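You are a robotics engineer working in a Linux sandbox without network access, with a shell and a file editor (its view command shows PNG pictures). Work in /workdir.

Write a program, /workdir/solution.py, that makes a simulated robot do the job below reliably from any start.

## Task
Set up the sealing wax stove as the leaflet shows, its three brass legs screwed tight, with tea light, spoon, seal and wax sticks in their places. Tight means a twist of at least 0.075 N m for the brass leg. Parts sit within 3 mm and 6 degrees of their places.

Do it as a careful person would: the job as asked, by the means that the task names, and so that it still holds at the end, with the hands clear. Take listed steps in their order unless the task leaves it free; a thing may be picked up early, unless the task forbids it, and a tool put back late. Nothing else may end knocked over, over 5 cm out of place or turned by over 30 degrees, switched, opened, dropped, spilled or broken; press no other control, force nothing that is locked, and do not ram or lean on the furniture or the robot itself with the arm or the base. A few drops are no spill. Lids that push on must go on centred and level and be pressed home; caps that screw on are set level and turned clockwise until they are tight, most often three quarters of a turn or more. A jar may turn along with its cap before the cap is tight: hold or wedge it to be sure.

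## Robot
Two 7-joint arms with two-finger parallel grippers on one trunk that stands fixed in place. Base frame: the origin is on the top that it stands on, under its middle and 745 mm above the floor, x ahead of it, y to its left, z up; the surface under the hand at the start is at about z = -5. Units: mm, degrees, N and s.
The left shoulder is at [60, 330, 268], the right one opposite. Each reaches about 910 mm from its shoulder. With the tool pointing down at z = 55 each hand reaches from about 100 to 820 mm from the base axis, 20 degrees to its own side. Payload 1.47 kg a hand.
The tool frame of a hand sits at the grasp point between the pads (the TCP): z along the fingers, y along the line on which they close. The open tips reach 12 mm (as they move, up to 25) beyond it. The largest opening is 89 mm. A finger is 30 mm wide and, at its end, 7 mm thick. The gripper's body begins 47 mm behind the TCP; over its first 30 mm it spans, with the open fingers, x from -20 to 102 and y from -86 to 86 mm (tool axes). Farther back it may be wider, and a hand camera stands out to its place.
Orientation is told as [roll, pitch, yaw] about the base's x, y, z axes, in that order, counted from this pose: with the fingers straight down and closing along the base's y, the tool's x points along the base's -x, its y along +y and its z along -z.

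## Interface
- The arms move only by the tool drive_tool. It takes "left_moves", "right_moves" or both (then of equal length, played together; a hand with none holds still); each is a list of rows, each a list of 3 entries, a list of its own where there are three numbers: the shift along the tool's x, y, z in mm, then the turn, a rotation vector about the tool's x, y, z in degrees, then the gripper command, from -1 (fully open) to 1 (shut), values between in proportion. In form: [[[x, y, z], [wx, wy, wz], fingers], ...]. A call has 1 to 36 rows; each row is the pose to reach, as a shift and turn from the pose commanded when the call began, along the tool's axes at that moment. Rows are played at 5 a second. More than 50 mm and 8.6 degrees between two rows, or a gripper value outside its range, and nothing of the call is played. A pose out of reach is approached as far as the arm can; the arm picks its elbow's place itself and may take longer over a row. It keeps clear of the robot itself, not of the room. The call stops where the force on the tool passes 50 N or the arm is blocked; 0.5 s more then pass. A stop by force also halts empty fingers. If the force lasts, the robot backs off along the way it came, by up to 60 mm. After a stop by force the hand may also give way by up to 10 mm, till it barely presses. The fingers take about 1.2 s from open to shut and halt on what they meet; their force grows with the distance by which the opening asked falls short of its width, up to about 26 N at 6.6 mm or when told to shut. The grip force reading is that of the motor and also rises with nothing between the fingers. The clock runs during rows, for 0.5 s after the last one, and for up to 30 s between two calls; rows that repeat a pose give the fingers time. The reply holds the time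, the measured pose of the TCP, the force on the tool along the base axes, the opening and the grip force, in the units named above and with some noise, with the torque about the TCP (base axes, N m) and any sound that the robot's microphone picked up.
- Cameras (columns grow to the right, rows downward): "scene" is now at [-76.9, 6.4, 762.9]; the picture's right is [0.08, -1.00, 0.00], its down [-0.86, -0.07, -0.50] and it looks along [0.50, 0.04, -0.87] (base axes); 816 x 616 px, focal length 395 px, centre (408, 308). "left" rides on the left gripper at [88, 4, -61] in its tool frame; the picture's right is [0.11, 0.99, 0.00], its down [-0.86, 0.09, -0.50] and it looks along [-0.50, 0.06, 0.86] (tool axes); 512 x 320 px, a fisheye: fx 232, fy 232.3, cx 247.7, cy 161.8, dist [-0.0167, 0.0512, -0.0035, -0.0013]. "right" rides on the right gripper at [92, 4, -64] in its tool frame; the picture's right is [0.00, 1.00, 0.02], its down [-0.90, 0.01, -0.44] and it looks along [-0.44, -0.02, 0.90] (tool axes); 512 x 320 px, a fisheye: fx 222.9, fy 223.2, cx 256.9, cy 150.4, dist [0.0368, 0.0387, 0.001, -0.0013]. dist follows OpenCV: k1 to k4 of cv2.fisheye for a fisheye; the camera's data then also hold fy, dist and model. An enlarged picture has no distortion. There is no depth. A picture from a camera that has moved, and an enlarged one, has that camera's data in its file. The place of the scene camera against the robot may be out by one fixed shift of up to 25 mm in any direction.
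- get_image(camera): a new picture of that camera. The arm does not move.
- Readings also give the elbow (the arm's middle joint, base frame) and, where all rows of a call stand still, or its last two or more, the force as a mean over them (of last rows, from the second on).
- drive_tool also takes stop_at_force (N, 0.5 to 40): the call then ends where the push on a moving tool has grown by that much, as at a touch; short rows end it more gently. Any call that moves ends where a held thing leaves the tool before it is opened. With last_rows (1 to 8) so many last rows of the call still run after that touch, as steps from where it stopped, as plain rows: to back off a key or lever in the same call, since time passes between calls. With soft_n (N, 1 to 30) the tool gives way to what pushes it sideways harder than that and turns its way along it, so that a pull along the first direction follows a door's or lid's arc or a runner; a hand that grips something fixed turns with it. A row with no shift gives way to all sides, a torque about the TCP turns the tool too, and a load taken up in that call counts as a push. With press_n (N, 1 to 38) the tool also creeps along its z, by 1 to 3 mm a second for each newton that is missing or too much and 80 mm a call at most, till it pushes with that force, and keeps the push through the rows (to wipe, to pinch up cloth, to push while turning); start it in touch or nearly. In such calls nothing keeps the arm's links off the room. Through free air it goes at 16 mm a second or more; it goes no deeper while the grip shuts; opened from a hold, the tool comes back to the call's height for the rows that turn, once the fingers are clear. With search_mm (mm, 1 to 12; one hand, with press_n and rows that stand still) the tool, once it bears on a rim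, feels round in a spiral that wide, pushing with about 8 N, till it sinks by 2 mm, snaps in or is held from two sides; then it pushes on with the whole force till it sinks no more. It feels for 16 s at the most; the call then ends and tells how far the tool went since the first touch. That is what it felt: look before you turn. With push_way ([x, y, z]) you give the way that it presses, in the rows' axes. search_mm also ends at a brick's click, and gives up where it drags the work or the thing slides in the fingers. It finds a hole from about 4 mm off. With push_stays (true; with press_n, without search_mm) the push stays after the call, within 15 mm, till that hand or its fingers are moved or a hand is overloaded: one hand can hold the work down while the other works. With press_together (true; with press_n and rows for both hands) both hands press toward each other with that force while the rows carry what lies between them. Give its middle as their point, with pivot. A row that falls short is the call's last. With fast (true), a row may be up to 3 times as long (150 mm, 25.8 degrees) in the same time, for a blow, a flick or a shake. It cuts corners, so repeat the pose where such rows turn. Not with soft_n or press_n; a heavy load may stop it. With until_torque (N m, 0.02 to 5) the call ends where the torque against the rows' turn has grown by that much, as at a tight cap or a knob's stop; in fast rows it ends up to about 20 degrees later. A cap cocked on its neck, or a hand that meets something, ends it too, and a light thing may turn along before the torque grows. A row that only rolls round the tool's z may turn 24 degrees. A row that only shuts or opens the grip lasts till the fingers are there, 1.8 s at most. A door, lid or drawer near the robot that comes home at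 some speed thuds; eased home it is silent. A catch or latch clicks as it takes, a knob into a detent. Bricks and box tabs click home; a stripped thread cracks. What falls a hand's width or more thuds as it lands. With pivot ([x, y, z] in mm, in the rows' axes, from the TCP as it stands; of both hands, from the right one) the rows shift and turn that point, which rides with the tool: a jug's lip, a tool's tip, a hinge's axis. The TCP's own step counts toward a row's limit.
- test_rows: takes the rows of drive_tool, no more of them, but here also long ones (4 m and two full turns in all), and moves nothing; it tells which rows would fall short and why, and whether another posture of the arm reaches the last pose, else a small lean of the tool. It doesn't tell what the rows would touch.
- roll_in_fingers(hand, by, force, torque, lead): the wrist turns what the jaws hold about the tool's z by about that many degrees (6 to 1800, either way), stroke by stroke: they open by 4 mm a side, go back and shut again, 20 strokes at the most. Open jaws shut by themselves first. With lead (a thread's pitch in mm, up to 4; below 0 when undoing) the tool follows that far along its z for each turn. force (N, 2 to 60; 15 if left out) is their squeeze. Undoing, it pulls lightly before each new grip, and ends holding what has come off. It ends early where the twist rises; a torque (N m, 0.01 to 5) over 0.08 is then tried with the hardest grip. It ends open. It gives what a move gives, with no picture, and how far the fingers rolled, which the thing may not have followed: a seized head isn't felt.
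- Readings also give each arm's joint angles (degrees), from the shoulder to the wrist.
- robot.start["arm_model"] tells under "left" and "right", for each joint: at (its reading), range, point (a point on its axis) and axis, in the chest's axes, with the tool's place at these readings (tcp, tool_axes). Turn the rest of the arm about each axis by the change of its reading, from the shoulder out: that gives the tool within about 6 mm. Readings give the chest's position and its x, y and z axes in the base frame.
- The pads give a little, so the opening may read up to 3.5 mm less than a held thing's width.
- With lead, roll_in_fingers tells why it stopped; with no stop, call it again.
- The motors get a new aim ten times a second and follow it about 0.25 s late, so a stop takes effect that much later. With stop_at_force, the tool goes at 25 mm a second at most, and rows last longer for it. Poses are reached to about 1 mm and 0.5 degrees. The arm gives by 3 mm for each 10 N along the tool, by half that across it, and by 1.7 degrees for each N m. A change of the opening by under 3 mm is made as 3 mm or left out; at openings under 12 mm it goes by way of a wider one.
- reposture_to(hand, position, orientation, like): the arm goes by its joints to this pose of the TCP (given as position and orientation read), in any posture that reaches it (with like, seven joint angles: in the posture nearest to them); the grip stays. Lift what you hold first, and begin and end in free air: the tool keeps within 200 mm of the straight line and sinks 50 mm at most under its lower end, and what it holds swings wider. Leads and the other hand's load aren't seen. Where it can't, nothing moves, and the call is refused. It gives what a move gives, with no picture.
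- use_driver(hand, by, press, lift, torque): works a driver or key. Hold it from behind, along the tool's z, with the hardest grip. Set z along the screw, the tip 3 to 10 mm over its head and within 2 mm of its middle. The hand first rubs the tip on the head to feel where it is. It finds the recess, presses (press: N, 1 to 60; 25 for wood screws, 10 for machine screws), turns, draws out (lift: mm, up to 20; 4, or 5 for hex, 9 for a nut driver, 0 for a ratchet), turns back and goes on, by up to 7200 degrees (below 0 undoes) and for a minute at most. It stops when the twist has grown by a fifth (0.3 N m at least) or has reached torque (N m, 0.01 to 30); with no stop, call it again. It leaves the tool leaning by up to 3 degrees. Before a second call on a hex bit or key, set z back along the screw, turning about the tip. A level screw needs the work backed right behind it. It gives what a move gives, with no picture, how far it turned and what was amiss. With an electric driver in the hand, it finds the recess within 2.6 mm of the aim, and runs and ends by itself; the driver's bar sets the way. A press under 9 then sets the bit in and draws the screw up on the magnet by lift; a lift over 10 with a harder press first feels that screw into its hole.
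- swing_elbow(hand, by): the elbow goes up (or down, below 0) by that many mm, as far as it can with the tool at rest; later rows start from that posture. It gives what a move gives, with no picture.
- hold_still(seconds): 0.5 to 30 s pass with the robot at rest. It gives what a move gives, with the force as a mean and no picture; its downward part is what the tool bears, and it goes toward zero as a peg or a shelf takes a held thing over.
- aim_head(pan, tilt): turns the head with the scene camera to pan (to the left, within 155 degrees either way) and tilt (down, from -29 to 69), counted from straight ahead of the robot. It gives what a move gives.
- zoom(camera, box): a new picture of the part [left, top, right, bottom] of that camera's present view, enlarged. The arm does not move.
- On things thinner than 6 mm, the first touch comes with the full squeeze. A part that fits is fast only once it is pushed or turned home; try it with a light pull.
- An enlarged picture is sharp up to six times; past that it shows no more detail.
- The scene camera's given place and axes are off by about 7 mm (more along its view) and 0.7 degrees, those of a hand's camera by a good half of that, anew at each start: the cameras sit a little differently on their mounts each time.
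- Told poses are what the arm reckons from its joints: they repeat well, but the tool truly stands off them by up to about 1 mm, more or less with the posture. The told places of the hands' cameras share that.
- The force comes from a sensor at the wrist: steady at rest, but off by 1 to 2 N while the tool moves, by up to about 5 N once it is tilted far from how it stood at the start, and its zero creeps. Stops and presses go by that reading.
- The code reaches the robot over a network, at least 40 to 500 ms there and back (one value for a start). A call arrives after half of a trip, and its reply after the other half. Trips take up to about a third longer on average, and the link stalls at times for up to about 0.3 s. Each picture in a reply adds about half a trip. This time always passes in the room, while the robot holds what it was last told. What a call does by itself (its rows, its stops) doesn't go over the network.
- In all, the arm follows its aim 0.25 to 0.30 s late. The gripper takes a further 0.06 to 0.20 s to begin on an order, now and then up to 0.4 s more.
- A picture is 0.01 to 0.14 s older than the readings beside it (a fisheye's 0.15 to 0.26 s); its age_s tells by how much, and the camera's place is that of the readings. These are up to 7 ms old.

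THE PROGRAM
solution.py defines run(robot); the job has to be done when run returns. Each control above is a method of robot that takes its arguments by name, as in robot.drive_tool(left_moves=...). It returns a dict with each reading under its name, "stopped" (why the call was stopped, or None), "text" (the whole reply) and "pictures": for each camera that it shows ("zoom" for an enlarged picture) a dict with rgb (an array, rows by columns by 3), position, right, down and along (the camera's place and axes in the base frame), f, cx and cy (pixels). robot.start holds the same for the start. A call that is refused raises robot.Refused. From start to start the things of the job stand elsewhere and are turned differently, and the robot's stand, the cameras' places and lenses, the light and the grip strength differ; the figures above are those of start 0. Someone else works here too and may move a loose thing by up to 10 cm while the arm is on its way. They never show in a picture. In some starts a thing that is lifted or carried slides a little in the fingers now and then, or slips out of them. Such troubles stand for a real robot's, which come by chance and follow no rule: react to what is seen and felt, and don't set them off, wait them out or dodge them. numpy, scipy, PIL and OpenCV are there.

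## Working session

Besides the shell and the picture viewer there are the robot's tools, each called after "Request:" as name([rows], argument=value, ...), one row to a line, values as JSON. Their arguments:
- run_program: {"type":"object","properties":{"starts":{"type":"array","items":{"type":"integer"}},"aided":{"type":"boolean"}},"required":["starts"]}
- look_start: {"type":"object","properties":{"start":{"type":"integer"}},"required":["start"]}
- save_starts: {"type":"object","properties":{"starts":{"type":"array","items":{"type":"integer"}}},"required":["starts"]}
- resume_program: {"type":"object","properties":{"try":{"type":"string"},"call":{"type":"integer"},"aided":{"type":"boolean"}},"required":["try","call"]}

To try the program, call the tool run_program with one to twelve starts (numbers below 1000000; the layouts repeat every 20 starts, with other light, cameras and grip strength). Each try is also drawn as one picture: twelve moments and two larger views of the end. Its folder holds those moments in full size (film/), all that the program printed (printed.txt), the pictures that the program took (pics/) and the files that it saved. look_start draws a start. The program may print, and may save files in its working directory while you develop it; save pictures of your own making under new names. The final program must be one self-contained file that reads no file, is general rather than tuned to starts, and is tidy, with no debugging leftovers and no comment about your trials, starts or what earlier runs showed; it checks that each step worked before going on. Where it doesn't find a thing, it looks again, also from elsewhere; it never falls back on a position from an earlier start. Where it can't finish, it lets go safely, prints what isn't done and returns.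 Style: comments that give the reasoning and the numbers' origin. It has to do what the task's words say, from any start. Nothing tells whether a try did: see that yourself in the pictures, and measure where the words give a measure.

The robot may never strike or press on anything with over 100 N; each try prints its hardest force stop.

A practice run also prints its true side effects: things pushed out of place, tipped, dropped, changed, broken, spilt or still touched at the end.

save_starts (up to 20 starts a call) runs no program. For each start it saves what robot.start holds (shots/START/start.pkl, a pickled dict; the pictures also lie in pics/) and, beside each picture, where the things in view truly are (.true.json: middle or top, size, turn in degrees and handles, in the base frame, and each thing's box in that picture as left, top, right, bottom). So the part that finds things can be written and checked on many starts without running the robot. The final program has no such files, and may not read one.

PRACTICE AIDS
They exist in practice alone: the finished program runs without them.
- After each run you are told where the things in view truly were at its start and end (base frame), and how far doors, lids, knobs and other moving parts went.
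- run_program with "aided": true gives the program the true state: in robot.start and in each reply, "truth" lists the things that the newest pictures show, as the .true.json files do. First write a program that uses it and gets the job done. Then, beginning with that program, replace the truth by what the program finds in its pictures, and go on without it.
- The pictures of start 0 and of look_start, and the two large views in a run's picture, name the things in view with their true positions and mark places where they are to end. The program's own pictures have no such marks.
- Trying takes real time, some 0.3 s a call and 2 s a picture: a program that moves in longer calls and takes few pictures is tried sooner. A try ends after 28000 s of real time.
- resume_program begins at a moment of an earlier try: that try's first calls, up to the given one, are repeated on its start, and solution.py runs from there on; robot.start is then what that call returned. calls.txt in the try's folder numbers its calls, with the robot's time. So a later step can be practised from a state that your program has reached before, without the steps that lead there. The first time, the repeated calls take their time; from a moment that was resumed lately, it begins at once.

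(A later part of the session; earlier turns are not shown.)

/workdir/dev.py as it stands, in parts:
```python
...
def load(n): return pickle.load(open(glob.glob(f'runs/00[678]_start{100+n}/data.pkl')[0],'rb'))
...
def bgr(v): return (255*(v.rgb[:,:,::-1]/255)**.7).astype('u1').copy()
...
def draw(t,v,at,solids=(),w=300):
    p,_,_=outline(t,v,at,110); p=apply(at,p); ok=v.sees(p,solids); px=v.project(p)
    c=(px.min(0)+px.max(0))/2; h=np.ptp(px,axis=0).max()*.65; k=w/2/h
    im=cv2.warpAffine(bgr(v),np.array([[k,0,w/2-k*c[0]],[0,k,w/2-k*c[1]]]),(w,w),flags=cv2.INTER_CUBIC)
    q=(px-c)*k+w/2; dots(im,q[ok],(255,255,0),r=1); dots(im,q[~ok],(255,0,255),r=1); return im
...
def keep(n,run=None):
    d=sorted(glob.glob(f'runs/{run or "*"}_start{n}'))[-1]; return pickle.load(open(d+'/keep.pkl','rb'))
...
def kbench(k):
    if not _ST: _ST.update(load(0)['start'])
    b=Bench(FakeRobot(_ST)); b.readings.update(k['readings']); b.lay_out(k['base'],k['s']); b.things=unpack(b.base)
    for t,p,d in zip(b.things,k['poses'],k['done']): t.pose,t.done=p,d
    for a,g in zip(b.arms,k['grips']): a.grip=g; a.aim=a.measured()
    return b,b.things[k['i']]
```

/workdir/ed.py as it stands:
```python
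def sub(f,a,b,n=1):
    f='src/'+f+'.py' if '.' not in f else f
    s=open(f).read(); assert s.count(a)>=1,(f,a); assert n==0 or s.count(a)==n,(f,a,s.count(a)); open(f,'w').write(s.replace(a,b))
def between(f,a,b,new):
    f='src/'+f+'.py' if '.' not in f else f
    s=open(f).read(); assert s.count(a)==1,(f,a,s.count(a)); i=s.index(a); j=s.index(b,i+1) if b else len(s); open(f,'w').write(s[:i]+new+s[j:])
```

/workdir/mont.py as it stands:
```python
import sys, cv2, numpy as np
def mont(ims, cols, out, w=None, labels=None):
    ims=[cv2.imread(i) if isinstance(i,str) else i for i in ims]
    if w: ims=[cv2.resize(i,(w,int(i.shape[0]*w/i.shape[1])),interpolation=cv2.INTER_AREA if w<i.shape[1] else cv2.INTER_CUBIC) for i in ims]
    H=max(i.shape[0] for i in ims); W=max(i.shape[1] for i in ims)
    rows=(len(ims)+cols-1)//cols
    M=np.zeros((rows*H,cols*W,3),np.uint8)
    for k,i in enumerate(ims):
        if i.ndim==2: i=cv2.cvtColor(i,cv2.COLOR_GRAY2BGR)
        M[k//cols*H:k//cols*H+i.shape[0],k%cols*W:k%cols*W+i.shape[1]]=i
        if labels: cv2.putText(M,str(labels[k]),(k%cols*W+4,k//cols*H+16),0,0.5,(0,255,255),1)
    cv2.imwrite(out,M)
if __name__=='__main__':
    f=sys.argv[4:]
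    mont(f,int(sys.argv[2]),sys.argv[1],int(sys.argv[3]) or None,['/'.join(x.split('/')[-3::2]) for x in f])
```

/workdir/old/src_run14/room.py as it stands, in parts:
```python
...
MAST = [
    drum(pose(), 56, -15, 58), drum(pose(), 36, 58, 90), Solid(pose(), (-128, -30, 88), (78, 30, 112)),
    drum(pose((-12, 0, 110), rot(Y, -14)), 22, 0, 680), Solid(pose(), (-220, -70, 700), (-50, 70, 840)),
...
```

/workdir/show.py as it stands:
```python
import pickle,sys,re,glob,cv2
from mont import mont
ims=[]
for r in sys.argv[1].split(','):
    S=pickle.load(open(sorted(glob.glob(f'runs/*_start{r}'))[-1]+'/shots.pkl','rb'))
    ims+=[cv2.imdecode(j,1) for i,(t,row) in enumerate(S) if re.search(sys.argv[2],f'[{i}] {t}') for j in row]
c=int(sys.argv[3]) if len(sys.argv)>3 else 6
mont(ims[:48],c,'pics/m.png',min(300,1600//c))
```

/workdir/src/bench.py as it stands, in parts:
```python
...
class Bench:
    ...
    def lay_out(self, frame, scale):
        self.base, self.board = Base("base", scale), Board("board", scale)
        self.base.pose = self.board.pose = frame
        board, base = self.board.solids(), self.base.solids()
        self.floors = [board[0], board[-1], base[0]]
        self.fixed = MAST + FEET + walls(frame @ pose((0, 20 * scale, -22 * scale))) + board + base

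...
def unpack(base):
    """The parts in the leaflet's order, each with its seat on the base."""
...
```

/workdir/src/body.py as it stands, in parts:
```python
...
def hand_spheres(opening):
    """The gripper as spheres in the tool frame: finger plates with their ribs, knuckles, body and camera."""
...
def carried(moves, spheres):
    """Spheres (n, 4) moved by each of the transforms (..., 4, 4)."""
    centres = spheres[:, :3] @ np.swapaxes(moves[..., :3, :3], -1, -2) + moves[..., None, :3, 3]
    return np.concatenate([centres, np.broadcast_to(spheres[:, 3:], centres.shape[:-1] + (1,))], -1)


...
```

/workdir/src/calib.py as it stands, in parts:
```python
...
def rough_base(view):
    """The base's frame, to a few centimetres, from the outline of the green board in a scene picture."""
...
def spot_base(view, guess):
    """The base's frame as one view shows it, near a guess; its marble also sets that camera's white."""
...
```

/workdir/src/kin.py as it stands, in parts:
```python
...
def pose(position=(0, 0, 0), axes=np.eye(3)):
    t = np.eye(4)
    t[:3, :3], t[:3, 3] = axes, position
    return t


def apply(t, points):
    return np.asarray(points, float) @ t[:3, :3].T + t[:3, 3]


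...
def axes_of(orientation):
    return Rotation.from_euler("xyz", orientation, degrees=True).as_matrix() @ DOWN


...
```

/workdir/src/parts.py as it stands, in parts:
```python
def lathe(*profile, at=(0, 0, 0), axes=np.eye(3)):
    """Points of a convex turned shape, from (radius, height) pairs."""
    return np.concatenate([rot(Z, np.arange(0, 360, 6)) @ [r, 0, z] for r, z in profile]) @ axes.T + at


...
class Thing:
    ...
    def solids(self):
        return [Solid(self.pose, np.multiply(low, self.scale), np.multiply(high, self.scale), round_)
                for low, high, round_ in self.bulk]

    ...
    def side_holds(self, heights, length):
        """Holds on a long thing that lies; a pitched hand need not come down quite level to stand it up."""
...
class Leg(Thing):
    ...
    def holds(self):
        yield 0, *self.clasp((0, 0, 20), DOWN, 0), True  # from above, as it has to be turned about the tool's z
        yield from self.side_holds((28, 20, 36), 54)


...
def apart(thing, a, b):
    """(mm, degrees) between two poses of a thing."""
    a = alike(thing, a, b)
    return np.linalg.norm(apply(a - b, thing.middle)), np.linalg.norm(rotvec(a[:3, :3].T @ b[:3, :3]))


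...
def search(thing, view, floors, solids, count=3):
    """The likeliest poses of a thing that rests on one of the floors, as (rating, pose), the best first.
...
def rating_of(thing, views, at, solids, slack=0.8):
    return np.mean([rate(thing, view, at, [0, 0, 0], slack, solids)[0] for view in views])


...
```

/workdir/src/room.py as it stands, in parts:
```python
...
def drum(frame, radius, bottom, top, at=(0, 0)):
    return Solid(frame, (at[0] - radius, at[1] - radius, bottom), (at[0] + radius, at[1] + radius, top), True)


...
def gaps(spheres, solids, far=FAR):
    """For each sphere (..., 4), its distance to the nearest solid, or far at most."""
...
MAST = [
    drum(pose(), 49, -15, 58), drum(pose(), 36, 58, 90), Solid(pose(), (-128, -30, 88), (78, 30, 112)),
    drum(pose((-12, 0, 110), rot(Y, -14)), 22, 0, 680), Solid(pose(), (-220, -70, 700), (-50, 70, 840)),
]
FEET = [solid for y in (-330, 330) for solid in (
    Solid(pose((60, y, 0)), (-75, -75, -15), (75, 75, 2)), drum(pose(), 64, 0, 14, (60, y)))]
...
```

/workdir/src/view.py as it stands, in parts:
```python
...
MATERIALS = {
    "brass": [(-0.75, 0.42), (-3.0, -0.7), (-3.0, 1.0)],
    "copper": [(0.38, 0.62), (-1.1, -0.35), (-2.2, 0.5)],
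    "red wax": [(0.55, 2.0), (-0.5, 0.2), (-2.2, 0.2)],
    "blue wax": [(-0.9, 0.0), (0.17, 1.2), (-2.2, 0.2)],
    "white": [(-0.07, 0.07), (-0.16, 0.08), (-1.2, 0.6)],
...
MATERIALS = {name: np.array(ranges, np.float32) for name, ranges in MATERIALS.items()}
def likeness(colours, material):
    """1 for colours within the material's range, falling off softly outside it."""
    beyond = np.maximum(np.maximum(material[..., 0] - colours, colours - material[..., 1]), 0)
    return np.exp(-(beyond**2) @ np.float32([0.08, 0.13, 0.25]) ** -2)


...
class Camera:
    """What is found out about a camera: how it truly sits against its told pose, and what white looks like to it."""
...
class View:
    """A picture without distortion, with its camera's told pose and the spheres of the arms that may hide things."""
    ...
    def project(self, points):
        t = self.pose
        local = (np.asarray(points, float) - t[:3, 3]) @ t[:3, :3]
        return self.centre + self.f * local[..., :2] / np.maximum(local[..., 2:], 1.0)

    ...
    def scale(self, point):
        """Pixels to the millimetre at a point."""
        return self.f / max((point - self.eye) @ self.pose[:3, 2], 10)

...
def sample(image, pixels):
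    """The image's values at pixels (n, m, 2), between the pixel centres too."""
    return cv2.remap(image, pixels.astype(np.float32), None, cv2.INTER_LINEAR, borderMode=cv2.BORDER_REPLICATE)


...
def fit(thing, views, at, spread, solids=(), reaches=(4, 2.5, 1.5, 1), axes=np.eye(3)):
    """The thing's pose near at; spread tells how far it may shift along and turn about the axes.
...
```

```bash
cd /workdir && grep -h "robot's body" runs/*/log.txt | cut -c1-120 | head -30; grep -E "^#[0-9]+ (pick seal|put seal|TROUBLE|CRASH)" runs/019_start128/log.txt | cut -c1-170; ls runs/019_start135/pics | tail -5; cat runs/019_start135/printed.txt | wc; free -m
```

```text
    483 drive l 1034.2 [201.5, 353.7, 45.8] [-0.2, 59.4, 103.5] F [0.2, -0.1, -0.5] [-0.05, 0.0, -0.03] w 29.1 0.0 q7 -1
    511 drive l 1105.4 [202.2, 352.5, 46.1] [0.0, 59.3, 103.6] F [0.2, 0.2, -0.5] [-0.07, 0.0, -0.04] w 29.1 0.0 q7 -142
    519 drive l 1117.7 [201.6, 352.4, 33.2] [0.1, 59.4, 103.6] F [0.2, 0.1, -0.9] [-0.12, -0.01, -0.03] w 29.6 0.1 q7 -1
    1469 drive r 3432.3 [81.0, -27.0, 55.0] [0.1, 44.6, -0.2] F [-0.9, -0.2, -0.3] [0.02, -0.07, -0.04] w 38.0 0.0 q7 -1
    1486 drive r 3478.5 [81.8, -27.0, 54.6] [-0.3, 45.1, -0.5] F [-0.2, -0.2, -0.7] [0.03, 0.06, -0.05] w 38.0 0.1 q7 -1
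    1510 drive l 3533.8 [81.2, -26.7, 54.5] [-0.1, 45.1, 0.1] F [0.3, -0.1, 0.6] [0.02, 0.02, 0.0] w 38.4 0.0 q7 -147.8 
    1533 drive l 3587.2 [80.5, -27.5, 55.7] [0.1, 44.5, 0.0] F [0.4, -0.1, 0.4] [0.01, 0.03, 0.0] w 38.4 0.1 q7 -147.5  
    1549 drive r 3623.5 [80.8, -28.0, 54.2] [-0.3, 44.6, -0.4] F [-0.2, 0.0, -0.5] [0.0, 0.03, -0.02] w 38.0 0.2 q7 -153
    1568 drive r 3663.6 [80.9, -26.0, 54.8] [0.0, 45.0, 0.0] F [-0.5, 0.1, -0.4] [0.0, -0.01, -0.02] w 38.0 0.1 q7 -152.
    324 drive r 768.5 [71.7, 48.5, 47.9] [-17.0, -28.3, -98.7] F [0.3, 0.6, 0.2] [-0.04, 0.01, 0.02] w 22.4 0.1 q7 0.2  
    350 drive r 831.1 [72.3, 47.7, 48.7] [-16.9, -27.1, -99.5] F [0.4, 0.3, -0.3] [-0.04, 0.03, -0.01] w 22.4 0.0 q7 -0.
    377 drive r 891.2 [72.1, 47.6, 45.8] [-17.4, -29.0, -98.3] F [0.6, 0.2, 0.0] [-0.01, 0.06, -0.03] w 22.4 0.0 q7 -0.9
    381 drive r 896.0 [73.3, 46.8, 44.7] [-17.4, -29.0, -98.3] F [0.4, 0.3, 0.1] [-0.02, 0.03, 0.0] w 22.4 0.0 q7 -1.1  
    384 drive r 899.4 [73.3, 46.9, 44.8] [-17.4, -29.0, -98.3] F [0.4, 0.5, 0.1] [-0.04, 0.02, 0.01] w 22.4 0.0 q7 -1.1 
    409 drive r 962.0 [72.2, 47.7, 51.0] [-16.9, -26.9, -99.2] F [0.4, 0.8, 0.4] [-0.06, 0.02, 0.03] w 22.4 0.1 q7 -0.8 
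    463 drive r 1088.0 [72.3, 46.7, 48.9] [-16.9, -26.2, -99.8] F [0.1, 0.7, 0.0] [-0.08, 0.01, 0.02] w 22.4 0.1 q7 -2.1
#350 TROUBLE the brass leg slipped
#485 TROUBLE the brass leg is no longer where it was
#880 TROUBLE the stove ring is nowhere to be seen
#1013 TROUBLE the stove ring is nowhere to be seen
#1140 TROUBLE the stove ring is nowhere to be seen
#1266 TROUBLE the stove ring is nowhere to be seen
#1463 pick seal right [ 78.87 -27.02  23.68] [ 0.   44.56 -0.16] open 38.66 q [  87.52    0.41  -30.95  144.4    39.12   69.03 -149.  ]
#1470 TROUBLE the right hand's way down is blocked
#1481 pick seal right [ 79.38 -26.89  24.  ] [-0.   45.17 -0.08] open 38.66 q [  70.95    1.02  -14.75  143.97   39.25   69.57 -149.5 ]
#1487 TROUBLE the right hand's way down is blocked
#1503 pick seal left [ 79.05 -27.04  23.84] [ 0.   44.96  0.01] open 38.66 q [  61.01    8.15   -0.42  135.     41.31   69.03 -146.  ]
#1511 TROUBLE the left hand's way down is blocked
#1527 pick seal left [ 78.2  -26.99  25.69] [ 0.   44.49 -0.17] open 38.66 q [  59.13    7.78    1.87  135.23   40.85   68.51 -145.5 ]
#1534 TROUBLE the left hand's way down is blocked
#1544 pick seal right [ 79.14 -27.27  23.74] [ 0.   44.74 -0.18] open 38.66 q [  54.08    0.49    2.34  144.36   38.97   69.03 -149.  ]
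#1550 TROUBLE the right hand's way down is blocked
#1561 pick seal right [ 78.54 -26.89  23.72] [ 0.   44.79 -0.06] open 38.66 q [  51.9     0.59    4.65  144.28   38.98   69.04 -149.  ]
#1569 TROUBLE the right hand's way down is blocked
#1580 pick seal right [124.8 -26.8  23.9] [ 0.   44.84 -0.13] open 38.66 q [  47.92    5.22    2.55  138.3    34.68   72.2  -151.  ]
#1595 put seal False [ 225.56 -137.12   35.06] [ -0.  45. 140.] open 38.66 q [ 84.36  -8.67  -4.46 157.72 -43.15  65.21 151.  ]
#1620 pick seal right [ 271.97 -175.14   35.52] [  0.   -28.71 140.56] open 38.66 q [ 13.31 -17.02   1.18 153.58  25.99  63.87  38.  ]
#1632 TROUBLE the seal slipped
#1648 pick seal right [ 274.79 -177.37   36.04] [  0.   -14.49 141.31] open 38.66 q [ 24.82 -26.96  -0.8  160.11  15.41  54.58  53.  ]
#1659 put seal False [ 194.3  -130.03   58.77] [-0. 76. -0.] open 38.66 q [  26.03   24.9     1.24  127.17   26.64  100.78 -167.  ]
#1686 pick seal left [ 179.16 -121.57   74.75] [  -0.01   -0.08 -118.24] open 38.66 q [ 73.01   3.02   2.19 122.82  -0.06  54.1  137.  ]
#1702 CRASH Traceback (most recent call last):
#1703 put seal False [ 262.82 -172.41   74.75] [  0.   0. 120.] open 38.80 q [ 68.12  19.7   -0.1  108.25   0.04  52.06   8.  ]
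#1704 put seal False [408.63 -73.84  74.75] [  0.   0. 140.] open 38.80 q [ 49.91  18.25  -0.77 110.36   0.3   51.4    9.  ]
#1705 put seal False [ 266.78 -161.53   74.75] [   0.    0. -160.] open 38.80 q [ 67.8   18.22  -0.66 110.4    0.27  51.38  87.  ]
#1706 put seal False [410.19 -71.13  74.75] [  0.   0. 160.] open 38.80 q [ 51.87  18.1   -3.23 110.61   1.28  51.33  28.  ]
051_zoom.png
052_zoom.json
052_zoom.png
053_zoom.json
053_zoom.png
      0       0       0
               total        used        free      shared  buff/cache   available
Mem:            3983         352        3425          13         437        3630
Swap:              0           0           0
```

```bash
cd /workdir && cat > x6.py <<'E'
from dev import *
rows=[]
for f in glob.glob('runs/01[3-9]*/log.txt')+glob.glob('runs/0[2-9]*/log.txt'):
    for l in open(f):
        m=re.match(r"\s+(\d+) (\w+) (\w) [\d.]+ (\[.*?\]) (\[.*?\]) F .* w ([\d.]+) ",l)
        if m:
            p=np.array(eval(m[4]))
            if np.hypot(*p[:2])<200 or np.hypot(p[0]-60,abs(p[1])-330)<200: rows.append((f[5:18],int(m[1]),m[3],p,eval(m[5]),float(m[6]),"robot's body" in l,'reach' in l))
S=MAST+FEET+[drum(pose(),50,0,320,(60,y)) for y in(-330,330)]
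out=[]
for f,n,h,p,o,w,body,reach in rows:
    sh=hand_spheres(w); sp=carried(pose(p,axes_of(o)),sh)
    cat=np.where(sh[:,0]>30,3,np.where(sh[:,3]<8,0,np.where(sh[:,3]<12,1,2)))
    G=np.array([gaps(sp,[s],99.) for s in S])
    out.append((G.min(),f,n,h,p,np.round(o),w,'BODY' if body else 'reach' if reach else '',' '.join('%s %.0f(%d)'%(nm,G[:,cat==c].min(),G[:,cat==c].min(1).argmin()) for c,nm in enumerate(['fin','knu','body','cam']))))
seen=set()
for x in sorted(out,key=first):
    k=(tuple((x[4]/12).round()),tuple((x[5]/20).round()),x[7])
    if k not in seen and (x[0]<27 or x[7]): seen.add(k); print(*x[1:])
E
python x6.py | cut -c1-170 | head -60
```

```text
019_start128/ 1532 l [105.7 -27.5 103.8] [ 0. 44.  0.] 38.4  fin 1(2) knu 30(2) body 62(2) cam 82(3)
019_start128/ 1533 l [ 80.5 -27.5  55.7] [ 0. 44.  0.] 38.4 BODY fin 5(0) knu 7(2) body 26(2) cam 39(2)
014_start129/ 593 r [ 145.7 -247.1   29.6] [   0.  -28. -175.] 23.8  fin 5(5) knu 42(5) body 53(9) cam 99(0)
014_start135/ 86 l [163.8 248.8  22. ] [ 0. 46. 24.] 30.0  fin 5(7) knu 37(7) body 58(10) cam 49(10)
019_start132/ 373 r [72.  47.7 46.7] [-17. -29. -98.] 22.4  fin 6(0) knu 20(2) body 24(2) cam 86(7)
019_start132/ 377 r [72.1 47.6 45.8] [-17. -29. -98.] 22.4 BODY fin 6(0) knu 21(2) body 23(2) cam 86(7)
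014_start132/ 330 l [68.9 55.  25.9] [21. 44. 88.] 19.1  fin 8(0) knu 31(0) body 48(2) cam 10(2)
014_start136/ 205 r [ 150.4 -257.1   37.2] [-20.  42.   9.] 30.4  fin 8(5) knu 45(5) body 79(5) cam 40(9)
013_start113/ 457 r [181.4 -72.1  44.9] [  0. -45. -55.] 14.9  fin 97(2) knu 62(2) body 10(2) cam 33(2)
019_start133/ 286 r [182.2 -71.3  40. ] [  0. -45. -55.] 30.7  fin 95(2) knu 61(2) body 10(2) cam 34(2)
019_start132/ 349 r [ 84.3  61.7 102.8] [ -17.  -27. -100.] 22.4  fin 10(2) knu 34(2) body 58(2) cam 95(10)
014_start132/ 328 l [73.  53.5 43.6] [21. 44. 88.] 19.1  fin 10(0) knu 33(2) body 45(2) cam 28(2)
014_start132/ 325 l [73.2 54.7 43.4] [21. 44. 88.] 19.1  fin 11(0) knu 34(2) body 46(2) cam 27(2)
014_start121/ 207 l [169.9 241.4  21.9] [  0. -28. 178.] 13.9  fin 12(7) knu 47(7) body 74(10) cam 99(0)
019_start121/ 208 l [170.3 251.5  22.1] [  0. -28. 179.] 13.7  fin 12(7) knu 48(7) body 70(10) cam 99(0)
019_start128/ 216 l [158.2 240.4  35.7] [  0. -28.  91.] 30.8  fin 13(7) knu 48(7) body 62(10) cam 99(2)
014_start128/ 191 l [163.6 248.6  35.5] [-15. -13. -85.] 22.8  fin 13(7) knu 41(10) body 33(10) cam 45(10)
019_start133/ 288 r [181.9 -71.6  94.6] [  0. -45. -55.] 30.7  fin 83(2) knu 56(2) body 35(2) cam 13(2)
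013_start113/ 967 r [ 137.5 -413.   253.9] [  0.   0. 150.] 26.5  fin 44(9) knu 42(9) body 15(9) cam 99(0)
019_start123/ 194 r [ 93.8 102.   19.4] [   0.   -0. -102.] 14.0  fin 70(0) knu 59(0) body 15(2) cam 71(10)
019_start123/ 193 r [ 93.8 102.1  19.4] [   0.   -0. -102.] 29.7  fin 66(0) knu 57(0) body 15(2) cam 71(10)
013_start113/ 466 r [182.3 -72.8  60.4] [  0. -45. -55.] 30.8  fin 88(2) knu 57(2) body 16(2) cam 32(2)
014_start135/ 85 l [163.2 249.   40. ] [ 0. 46. 24.] 30.0  fin 17(7) knu 50(7) body 57(10) cam 48(10)
014_start133/ 769 r [ 172.4 -366.7  252.7] [ -0.   0. 180.] 24.1  fin 49(9) knu 45(9) body 18(9) cam 99(0)
019_start123/ 192 r [ 94.3 101.7  37.6] [   0.   -0. -102.] 29.7  fin 66(0) knu 59(0) body 19(2) cam 72(10)
019_start123/ 195 r [ 92.6 102.6  38. ] [   0.   -0. -102.] 14.0  fin 69(2) knu 61(0) body 19(2) cam 70(10)
019_start128/ 1592 r [125.1 -26.9  23.6] [ 0. 45. -0.] 38.0  fin 49(0) knu 63(2) body 72(2) cam 21(2)
019_start124/ 678 r [ 48.7  65.8 371.4] [ 0. -0. 11.] 54.3  fin 91(3) knu 99(0) body 99(0) cam 22(3)
019_start133/ 537 l [ 77.5  58.7 233.1] [ 0. -0.  3.] 88.8  fin 80(3) knu 89(3) body 90(3) cam 23(3)
014_start132/ 333 l [88.7 79.5 96. ] [21. 44. 88.] 14.5  fin 23(2) knu 54(2) body 76(10) cam 86(2)
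014_start139/ 673 r [143.1  -2.6 144.5] [ -7. -36.  62.] 88.8  fin 23(2) knu 41(2) body 49(3) cam 58(2)
014_start129/ 776 l [ 47.1  57.1 289.7] [ -0.   0. 108.] 88.9  fin 39(3) knu 25(3) body 24(3) cam 99(0)
014_start132/ 299 l [ 28.9  82.6 164.2] [  0.   0. -60.] 30.4  fin 41(2) knu 31(3) body 24(3) cam 99(0)
019_start132/ 398 l [ 30.2  82.6 164.1] [  0.   0. -60.] 30.4  fin 41(2) knu 32(3) body 24(3) cam 99(0)
019_start123/ 169 l [113.9  80.2 105.2] [ -0.   0. 150.] 30.0  fin 33(2) knu 24(2) body 39(2) cam 99(0)
019_start128/ 193 r [-40.1 -96.2 188.5] [-0.  0. 60.] 88.8  fin 46(3) knu 44(3) body 24(3) cam 98(3)
014_start121/ 201 l [169.1 240.8  39.5] [  0. -28. 178.] 29.5  fin 24(7) knu 61(7) body 74(10) cam 99(0)
019_start121/ 209 l [169.4 251.6  40. ] [  0. -28. 179.] 13.7  fin 25(7) knu 61(7) body 69(10) cam 99(0)
019_start128/ 1461 r [100.5  33.9 161.5] [ -0.  -0. -90.] 26.0  fin 25(2) knu 61(2) body 56(3) cam 99(0)
019_start136/ 236 r [ 148.2 -252.    56. ] [-20.  42.   9.] 30.4  fin 25(5) knu 62(5) body 85(9) cam 44(9)
014_start123/ 288 l [ 64.5  94.1 104.6] [ 0. -0.  0.] 30.0  fin 35(2) knu 26(2) body 38(2) cam 49(3)
019_start123/ 567 l [155.4  41.1 166.6] [  0. -38.  -0.] 88.8  fin 78(2) knu 82(2) body 45(3) cam 26(3)
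014_start139/ 675 r [ 44.   88.9 244.1] [-10. -31. 140.] 88.8  fin 44(3) knu 26(3) body 29(3) cam 99(0)
019_start128/ 1388 r [135.2  45.3 241.4] [  3. -23.  11.] 51.2  fin 99(0) knu 99(0) body 87(3) cam 26(3)
014_start139/ 521 l [203.9 352.8  19.6] [  0.  59. 104.] 29.1  fin 44(7) knu 27(7) body 33(7) cam 67(10)
019_start132/ 454 l [ 85.9  -0.6 163.7] [  0.  -0. 120.] 19.1  fin 27(2) knu 52(3) body 48(3) cam 99(0)
019_start132/ 434 r [109.3  19.8 160.9] [  0.   0. 150.] 22.4  fin 27(2) knu 61(2) body 80(3) cam 99(0)
014_start139/ 519 l [201.6 352.4  33.2] [  0.  59. 104.] 29.6 BODY fin 47(7) knu 37(7) body 34(10) cam 65(10)
014_start139/ 511 l [202.2 352.5  46.1] [  0.  59. 104.] 29.1 BODY fin 54(7) knu 43(10) body 34(10) cam 66(10)
```

```bash
cd /workdir && python - <<'E'
from ed import *
sub('room','drum(pose(), 49, -15, 58)','drum(pose(), 56, -15, 58)')
sub('parts','self.side_holds((28, 20, 36), 54)','self.side_holds((28, 20, 36, 42), 54)')
E
grep -E "^#.*(ring|gone)" runs/019_start128/log.txt | cut -c1-150 | head -50; python show.py 128 "(locate|found) stove" 8; python x5.py | cut -c1-200 | head -20
```

```text
#489 gone brass leg
#880 TROUBLE the stove ring is nowhere to be seen
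#1013 TROUBLE the stove ring is nowhere to be seen
#1140 TROUBLE the stove ring is nowhere to be seen
#1266 TROUBLE the stove ring is nowhere to be seen
#1352 [47] found stove ring 0.38 [309.3 344.9  -1.5] tilt 6.7 err [-3.7  5.9 -5.5] tt 9
#1359 [48] locate stove ring 0.45 [312.7 339.4   4.6] tilt 8.8 err [-0.3  0.4  0.6] tt 9
#1359 pick stove ring left [312.8  341.18  15.9 ] [ -3.06  -8.31 -72.46] open 88.70 q [ -8.73 -30.67  -1.23 167.48  11.24  45.67  89.5 ]
#1365 [49] near stove ring 0.50 [312.5 339.8   4.6] tilt 8.8 err [-0.5  0.8  0.6] tt 9
#1371 put stove ring True [271.58  45.75  83.62] [  0.    -0.   103.96] open 88.70 q [ 55.93 -13.79  -2.59 148.71  -0.88  45.08 -22.  ]
#1394 [50] held stove ring 0.40 [271.3  45.3  89.5] tilt 1.0 err [-0.7 -0.7  0.5] tt 1
#1407 [51] seated stove ring 0.60 [271.7  46.8  72.6] tilt 0.3 err [-0.3  0.8  0.6] tt 0
[213.31 343.63  12.7 ] [-0.97  0.26 -0.  ]
[56.92 40.71  1.32] [0.3  0.96 0.01]
[ 153.23 -130.4    13.01] [0.85 0.53 0.01]
4
71 [ 0. 45. 73.] w15 | r 61 room -62 jump 13 q [  74.   37.   12.   92.    3.   96. -167.]
85 [21. 43. 87.] w15 | l 40 room 26 jump 59 q [ 139.  -13. -123.  173. -110.  -36.   26.] | r 60 room -8 jump 13 q [  25.   96.   98.   90.  -53.  120. -130.]
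95 [ 0. 45. 73.] w15 | r 61 room -63 jump 13 q [  74.   36.   12.   92.    3.   96. -167.]
98 [-28.  56.  49.] w15 | r 56 room -82 jump 19 q [  78.   59.   15.   62.   -3.  120. -150.]
4.653452824139535 1.7673123056199955 [21. 43. 87.] [70. 60. 26.] [8.  7.3 4.7] [12. 13. 22.  4.]
3.455471668208787 1.6147688473449335 [-28.  56.  49.] [60. 70. 23.] [8.  3.5 5. ] [12. 13. 22.  4.]
2.7116537487648102 2.0 [ 0. 45. 73.] [64. 63. 25.] [8.  2.7 2.7] [12. 13. 22.  4.]
1.9682676675304265 2.0 [ 0. 45. 73.] [64. 62. 27.] [8. 2. 2.] [12. 13. 22.  4.]
-0.17898286849752765 1.7211757691954688 [21. 43. 87.] [68. 55. 26.] [ 8.   2.7 -0.2] [12. 13. 22.  4.]
-0.46841801853243226 1.5486209400272912 [-17. -27. -99.] [68. 52. 26.] [ 8.   0.1 -0.5] [-12. -13.  22.   4.]
-1.3974857948730772 2.0 [  -0.  -28. -107.] [62. 56. 25.] [ 8.  -1.4 -1.4] [-12. -13.  22.   4.]
-1.7678704332785031 1.767262389354201 [-21.  43.  58.] [57. 64. 26.] [ 8.  -1.8  0. ] [12. 13. 22.  4.]
-2.0768684245993896 1.568632310920421 [-28.  56.  49.] [58. 65. 23.] [ 8.  -2.1 -0.4] [12. 13. 22.  4.]
-2.3729859106415887 2.0 [ 0. 45. 73.] [62. 57. 25.] [ 8.  -2.4 -2.4] [12. 13. 22.  4.]
-6.10169569876696 2.0
```

View /workdir/pics/m.png

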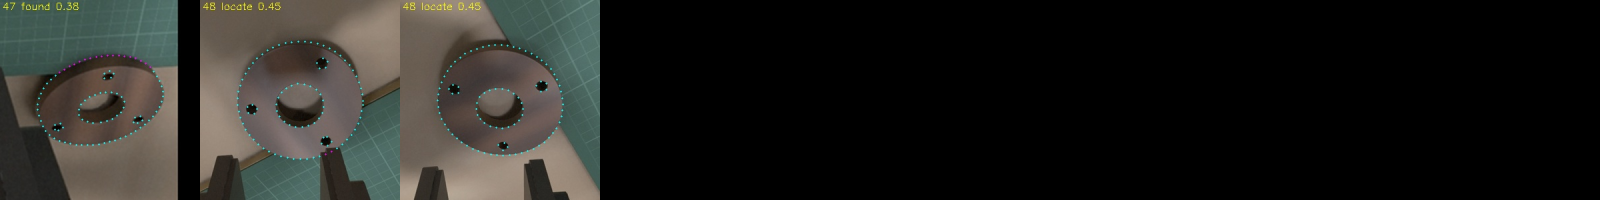

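```bash
cd /workdir && cat runs/019_start135/pics/053_zoom.json | tr -d ' \n' | cut -c1-600; echo; ls runs/019_start128/pics | wc -l; du -sh runs; df -h /workdir | tail -1; cat >> dev.py <<'E'
import json
def zooms(n,run=None,K=None):
    """all zoom pictures of a run as (number, lazy view), with the mounts kept in keep.pkl; hands told apart by log"""
    d=sorted(glob.glob(f'runs/{run or "*"}_start{n}'))[-1]; cams={}
    for k in (K or keep(n,run)):
        for w in k['views']: cams[w['cam'][0]]=w['cam'][1:]
    calls=[int(l.split()[0]) for l in open(d+'/calls.txt') if re.match(r'\d+ .* s zoom',l)]
    hands={int(m[1]):m[2] for l in open(d+'/log.txt') if (m:=re.match(r'\s+(\d+) \w+ ([lr]) ',l))}
    out=[]
    for c,f in zip(calls,sorted(glob.glob(d+'/pics/*_zoom.json'),key=lambda f:int(f.split('/')[-1].split('_')[0]))):
        j=json.load(open(f)); name='scene' if j['position'][2]>700 else dict(l='left',r='right')[hands[max(k for k in hands if k<c)]]
        def mk(j=j,f=f,name=name):
            cam=Camera(name,None); cam.mount,cam.white=cams[name]; return View(dict(j,rgb=cv2.imread(f[:-4]+'png')[:,:,::-1].copy()),cam)
        out.append((c,name,j,mk))
    return out
E
cat > x7.py <<'E'
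from dev import *
K=keep(128); b,t=kbench(K[48]); at=K[48]['at']; t.pose=None; ims=[]
for c,name,j,mk in zooms(128,K=K):
    loc=(at[:3,3]-j['position'])@np.array([j['right'],j['down'],j['along']]).T
    if c<900 and loc[2]>0 and np.abs(loc[:2]/loc[2]*j['f']).max()<j['cy']*.7:
        v=mk(); sc=v.scale(at[:3,3]); L=likeness(v.colours,MATERIALS['dark wood']); sh=cv2.blur(L,(int(48*sc)+1,)*2); px=v.project(apply(at,t.heart))
        col=sample(v.colours,v.project(apply(at,lathe((27,10))*t.scale))[None])[0]
        print(c,name,'share %.2f'%sh[int(px[1]),int(px[0])],'rate %.2f'%rating_of(t,[v],fit(t,[v],at,(3,3,.1,.1,.1,1)),[],1.),np.percentile(col,[10,50,90],axis=0).T.ravel()); ims.append(draw(t,v,at))
mont(ims[:12],6,'pics/m.png',260)
E
python x7.py | head -30
```

```text
{"position":[-82.2,5.5,758.5],"right":[0.0701,-0.9975,0.0],"down":[-0.8896,-0.0625,-0.4525],"along":[0.4514,0.0317,-0.8918],"f":1683.6,"cx":-215.9,"cy":445.1,"age_s":0.022}

856
3.4G	runs
/dev/vda        252G  5.4G   76G   7% /
11 left share 0.86 rate 0.27 [ 0.08  0.21  0.25 -0.23 -0.2  -0.13 -1.93 -1.33 -1.07]
837 right share 0.69 rate 0.30 [ 0.03  0.19  0.26 -0.24 -0.16 -0.05 -2.19 -1.32 -1.05]
```

```bash
cd /workdir && python - <<'E'
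from ed import *
sub('x7.py',"np.abs(loc[:2]/loc[2]*j['f']).max()<j['cy']*.7","(np.abs((loc[:2]/loc[2]*j['f']+[j['cx'],j['cy']])/([408,308] if name=='scene' else 256)-1)<.85).all()")
sub('x7.py',"ims.append(draw(t,v,at))","ims.append(draw(t,v,at)); print('    ',[(round(float(r),2),np.round(apart(t,a,at)).tolist()) for r,a in search(t,v,b.floors,b.solids(),1)])")
E
timeout 500 python x7.py | head -40
```

```text
6 scene share 1.00 rate 0.49 [ 0.23  0.26  0.28 -0.26 -0.22 -0.16 -1.3  -1.12 -0.99]
     [(0.2, [35.0, 55.0]), (0.16, [29.0, 51.0])]
14 left share 0.75 rate 0.41 [ 0.14  0.19  0.23 -0.2  -0.18 -0.15 -1.38 -1.18 -0.93]
     [(0.26, [11.0, 48.0]), (0.25, [12.0, 30.0])]
33 right share 0.74 rate 0.08 [ 0.05  0.07  0.09 -0.17 -0.14 -0.11 -2.49 -1.88 -1.81]
     [(0.17, [244.0, 9.0]), (0.15, [209.0, 35.0])]
40 scene share 1.00 rate 0.44 [ 0.22  0.26  0.28 -0.26 -0.22 -0.15 -1.28 -1.11 -0.96]
     [(0.12, [41.0, 43.0]), (0.12, [41.0, 54.0])]
74 scene share 1.00 rate 0.44 [ 0.22  0.26  0.28 -0.26 -0.22 -0.16 -1.28 -1.1  -0.96]
     [(0.12, [41.0, 54.0]), (0.11, [23.0, 57.0])]
196 scene share 1.00 rate 0.51 [ 0.22  0.26  0.28 -0.26 -0.22 -0.16 -1.28 -1.1  -0.96]
     [(0.21, [35.0, 55.0]), (0.16, [29.0, 51.0])]
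227 scene share 0.98 rate 0.43 [ 0.21  0.25  0.28 -0.27 -0.22 -0.15 -1.58 -1.2  -0.99]
     [(0.37, [8.0, 2.0]), (0.25, [8.0, 53.0])]
235 scene share 0.99 rate 0.49 [ 0.21  0.26  0.28 -0.25 -0.22 -0.16 -1.53 -1.26 -1.01]
     [(0.22, [36.0, 60.0]), (0.21, [22.0, 27.0])]
261 scene share 1.00 rate 0.42 [ 0.22  0.25  0.28 -0.25 -0.22 -0.14 -1.29 -1.05 -0.95]
     [(0.36, [7.0, 2.0]), (0.28, [7.0, 26.0])]
269 scene share 0.99 rate 0.51 [ 0.21  0.26  0.28 -0.25 -0.22 -0.16 -1.28 -1.09 -0.96]
     [(0.2, [133.0, 51.0]), (0.18, [132.0, 23.0])]
327 scene share 0.96 rate 0.53 [ 0.21  0.25  0.28 -0.25 -0.21 -0.14 -1.61 -1.41 -1.27]
     [(0.24, [35.0, 55.0]), (0.17, [29.0, 51.0])]
338 left share 0.25 rate 0.47 [ 0.03  0.18  0.21 -0.25 -0.2  -0.08 -1.17 -0.94 -0.72]
     []
354 scene share 0.99 rate 0.52 [ 0.22  0.26  0.28 -0.26 -0.22 -0.17 -1.27 -1.09 -0.96]
     [(0.21, [35.0, 55.0]), (0.16, [30.0, 51.0])]
356 scene share 1.00 rate 0.44 [ 0.22  0.26  0.28 -0.26 -0.22 -0.15 -1.28 -1.1  -0.96]
     [(0.12, [40.0, 43.0]), (0.11, [29.0, 51.0])]
483 left share 0.24 rate 0.48 [ 0.09  0.17  0.2  -0.25 -0.21 -0.15 -1.21 -1.02 -0.83]
     []
489 scene share 0.99 rate 0.53 [ 0.22  0.26  0.28 -0.25 -0.22 -0.16 -1.28 -1.09 -0.96]
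     [(0.22, [35.0, 55.0]), (0.16, [23.0, 58.0])]
491 scene share 1.00 rate 0.43 [ 0.22  0.26  0.28 -0.26 -0.22 -0.15 -1.28 -1.1  -0.96]
     [(0.12, [40.0, 43.0]), (0.11, [29.0, 51.0])]
541 scene share 0.99 rate 0.52 [ 0.22  0.26  0.28 -0.25 -0.22 -0.16 -1.28 -1.1  -0.97]
     [(0.21, [35.0, 55.0]), (0.16, [29.0, 51.0])]
600 scene share 0.99 rate 0.52 [ 0.22  0.26  0.28 -0.25 -0.22 -0.16 -1.27 -1.09 -0.96]
     [(0.21, [398.0, 31.0]), (0.2, [411.0, 55.0])]
615 left share 0.35 rate 0.35 [ 0.05  0.09  0.16 -0.18 -0.16 -0.13 -1.04 -0.65 -0.26]
     [(0.17, [432.0, 43.0]), (0.16, [407.0, 13.0])]
```

View /workdir/pics/m.png

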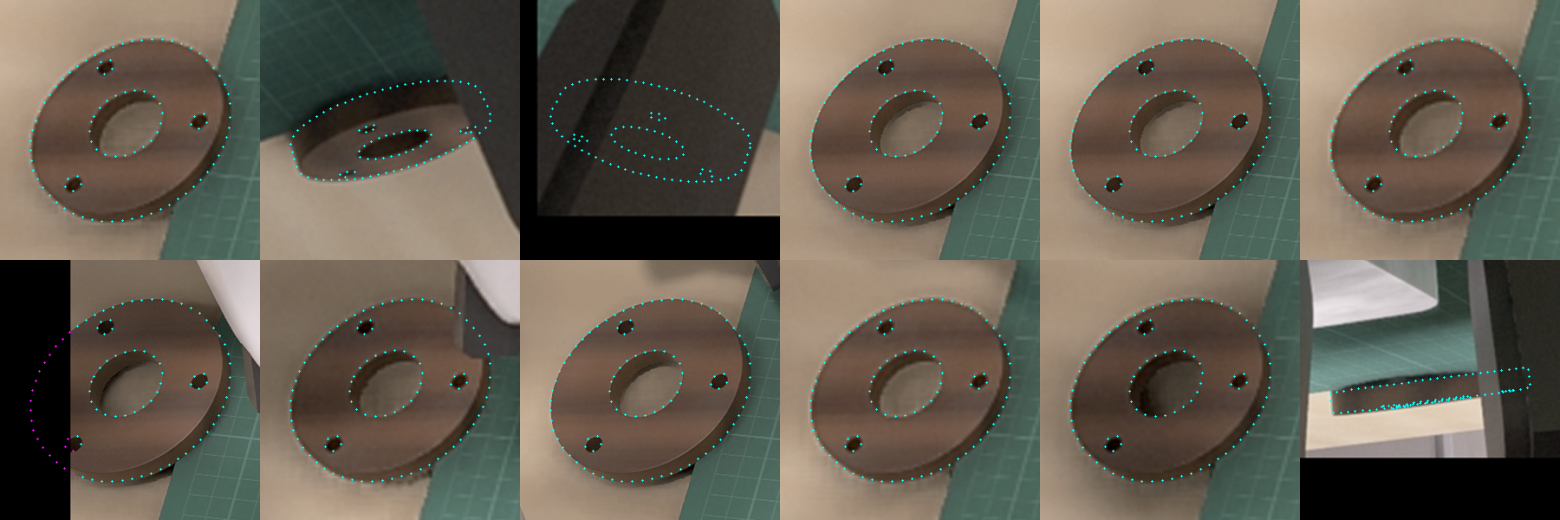

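```bash
cd /workdir && cat > x8.py <<'E'
from dev import *
import resource
d='runs/019_start135/pics/'; F=sorted(glob.glob(d+'*_zoom.json')); cam=Camera('scene',None)
def V(f): return View(dict(json.load(open(f)),rgb=cv2.imread(f[:-4]+'png')[:,:,::-1].copy()),cam)
v=V(F[0]); fr=spot_base(v,rough_base(v)); b,_=kbench(keep(132)[0]); b.lay_out(fr,.96); b.things=unpack(b.base); ims=[]
print(resource.getrusage(0).ru_maxrss//1000)
for f in F[-6:]:
    v=V(f); ims.append(bgr(v)); s=''
    for t in b.things[2:]:
        t0=time.process_time(); r=search(t,v,b.floors,b.solids(),1); s+=' %s %.1fs %.2f %dM|'%(t.name[:5],time.process_time()-t0,r[0][0] if r else 0,resource.getrusage(0).ru_maxrss//1000)
    print(s,flush=True)
mont(ims,3,'pics/m.png',400)
E
timeout 500 python x8.py; grep -h END runs/019*/log.txt | cut -c1-120
```

```text
140
 brass 0.4s 0.88 150M| tea l 1.1s 0.15 352M| stove 1.5s 0.00 352M| spoon 0.0s 0.00 352M| seal 0.8s 0.81 352M| red w 0.0s 0.00 352M| blue  0.4s 0.26 352M|
 brass 0.3s 0.37 352M| tea l 0.4s 0.16 352M| stove 1.3s 0.68 352M| spoon 0.0s 0.00 352M| seal 0.5s 0.80 352M| red w 0.0s 0.00 352M| blue  0.0s 0.00 352M|
 brass 0.4s 0.84 352M| tea l 0.9s 0.27 352M| stove 0.5s 0.07 352M| spoon 0.0s 0.00 352M| seal 0.9s 0.80 352M| red w 0.0s 0.00 352M| blue  0.3s 0.21 352M|
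 brass 0.3s 0.85 352M| tea l 0.5s 0.82 352M| stove 0.4s 0.10 352M| spoon 0.8s 0.71 352M| seal 0.9s 0.79 352M| red w 0.4s 0.18 352M| blue  0.0s 0.00 352M|
 brass 0.0s 0.00 352M| tea l 0.9s 0.30 352M| stove 0.9s 0.06 352M| spoon 0.0s 0.00 352M| seal 0.0s 0.00 352M| red w 0.4s 0.77 352M| blue  0.8s 0.71 352M|
 brass 0.0s 0.00 352M| tea l 0.4s 0.28 352M| stove 1.4s 0.03 352M| spoon 0.0s 0.00 352M| seal 0.0s 0.00 352M| red w 0.2s 0.78 352M| blue  0.3s 0.72 352M|
#754 END [True, True, True, True, True, np.True_, np.True_, np.True_, np.True_] cpu 203.00
#743 END [True, True, True, True, True, np.True_, np.True_, True, np.True_] cpu 209.21
#1571 END [True, True, True, True, True, True, True, True, True] cpu 393.64
#910 END [True, True, True, True, True, np.True_, True, np.True_, np.True_] cpu 208.85
#841 END [True, True, True, True, True, np.True_, np.True_, np.True_, np.True_] cpu 212.99
#1702 END [True, True, True, True, True, True, False, False, False] cpu 1230.42
#743 END [True, True, True, True, True, np.True_, True, True, True] cpu 209.18
#466 END [True, True, False, False, False, False, False, False, False] cpu 156.44
#654 END [True, True, True, True, True, np.True_, np.True_, np.True_, np.True_] cpu 174.83
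#788 END [True, True, True, True, True, True, np.True_, np.True_, np.True_] cpu 231.90
#757 END [True, True, True, True, True, np.True_, np.True_, np.True_, np.True_] cpu 191.61
```

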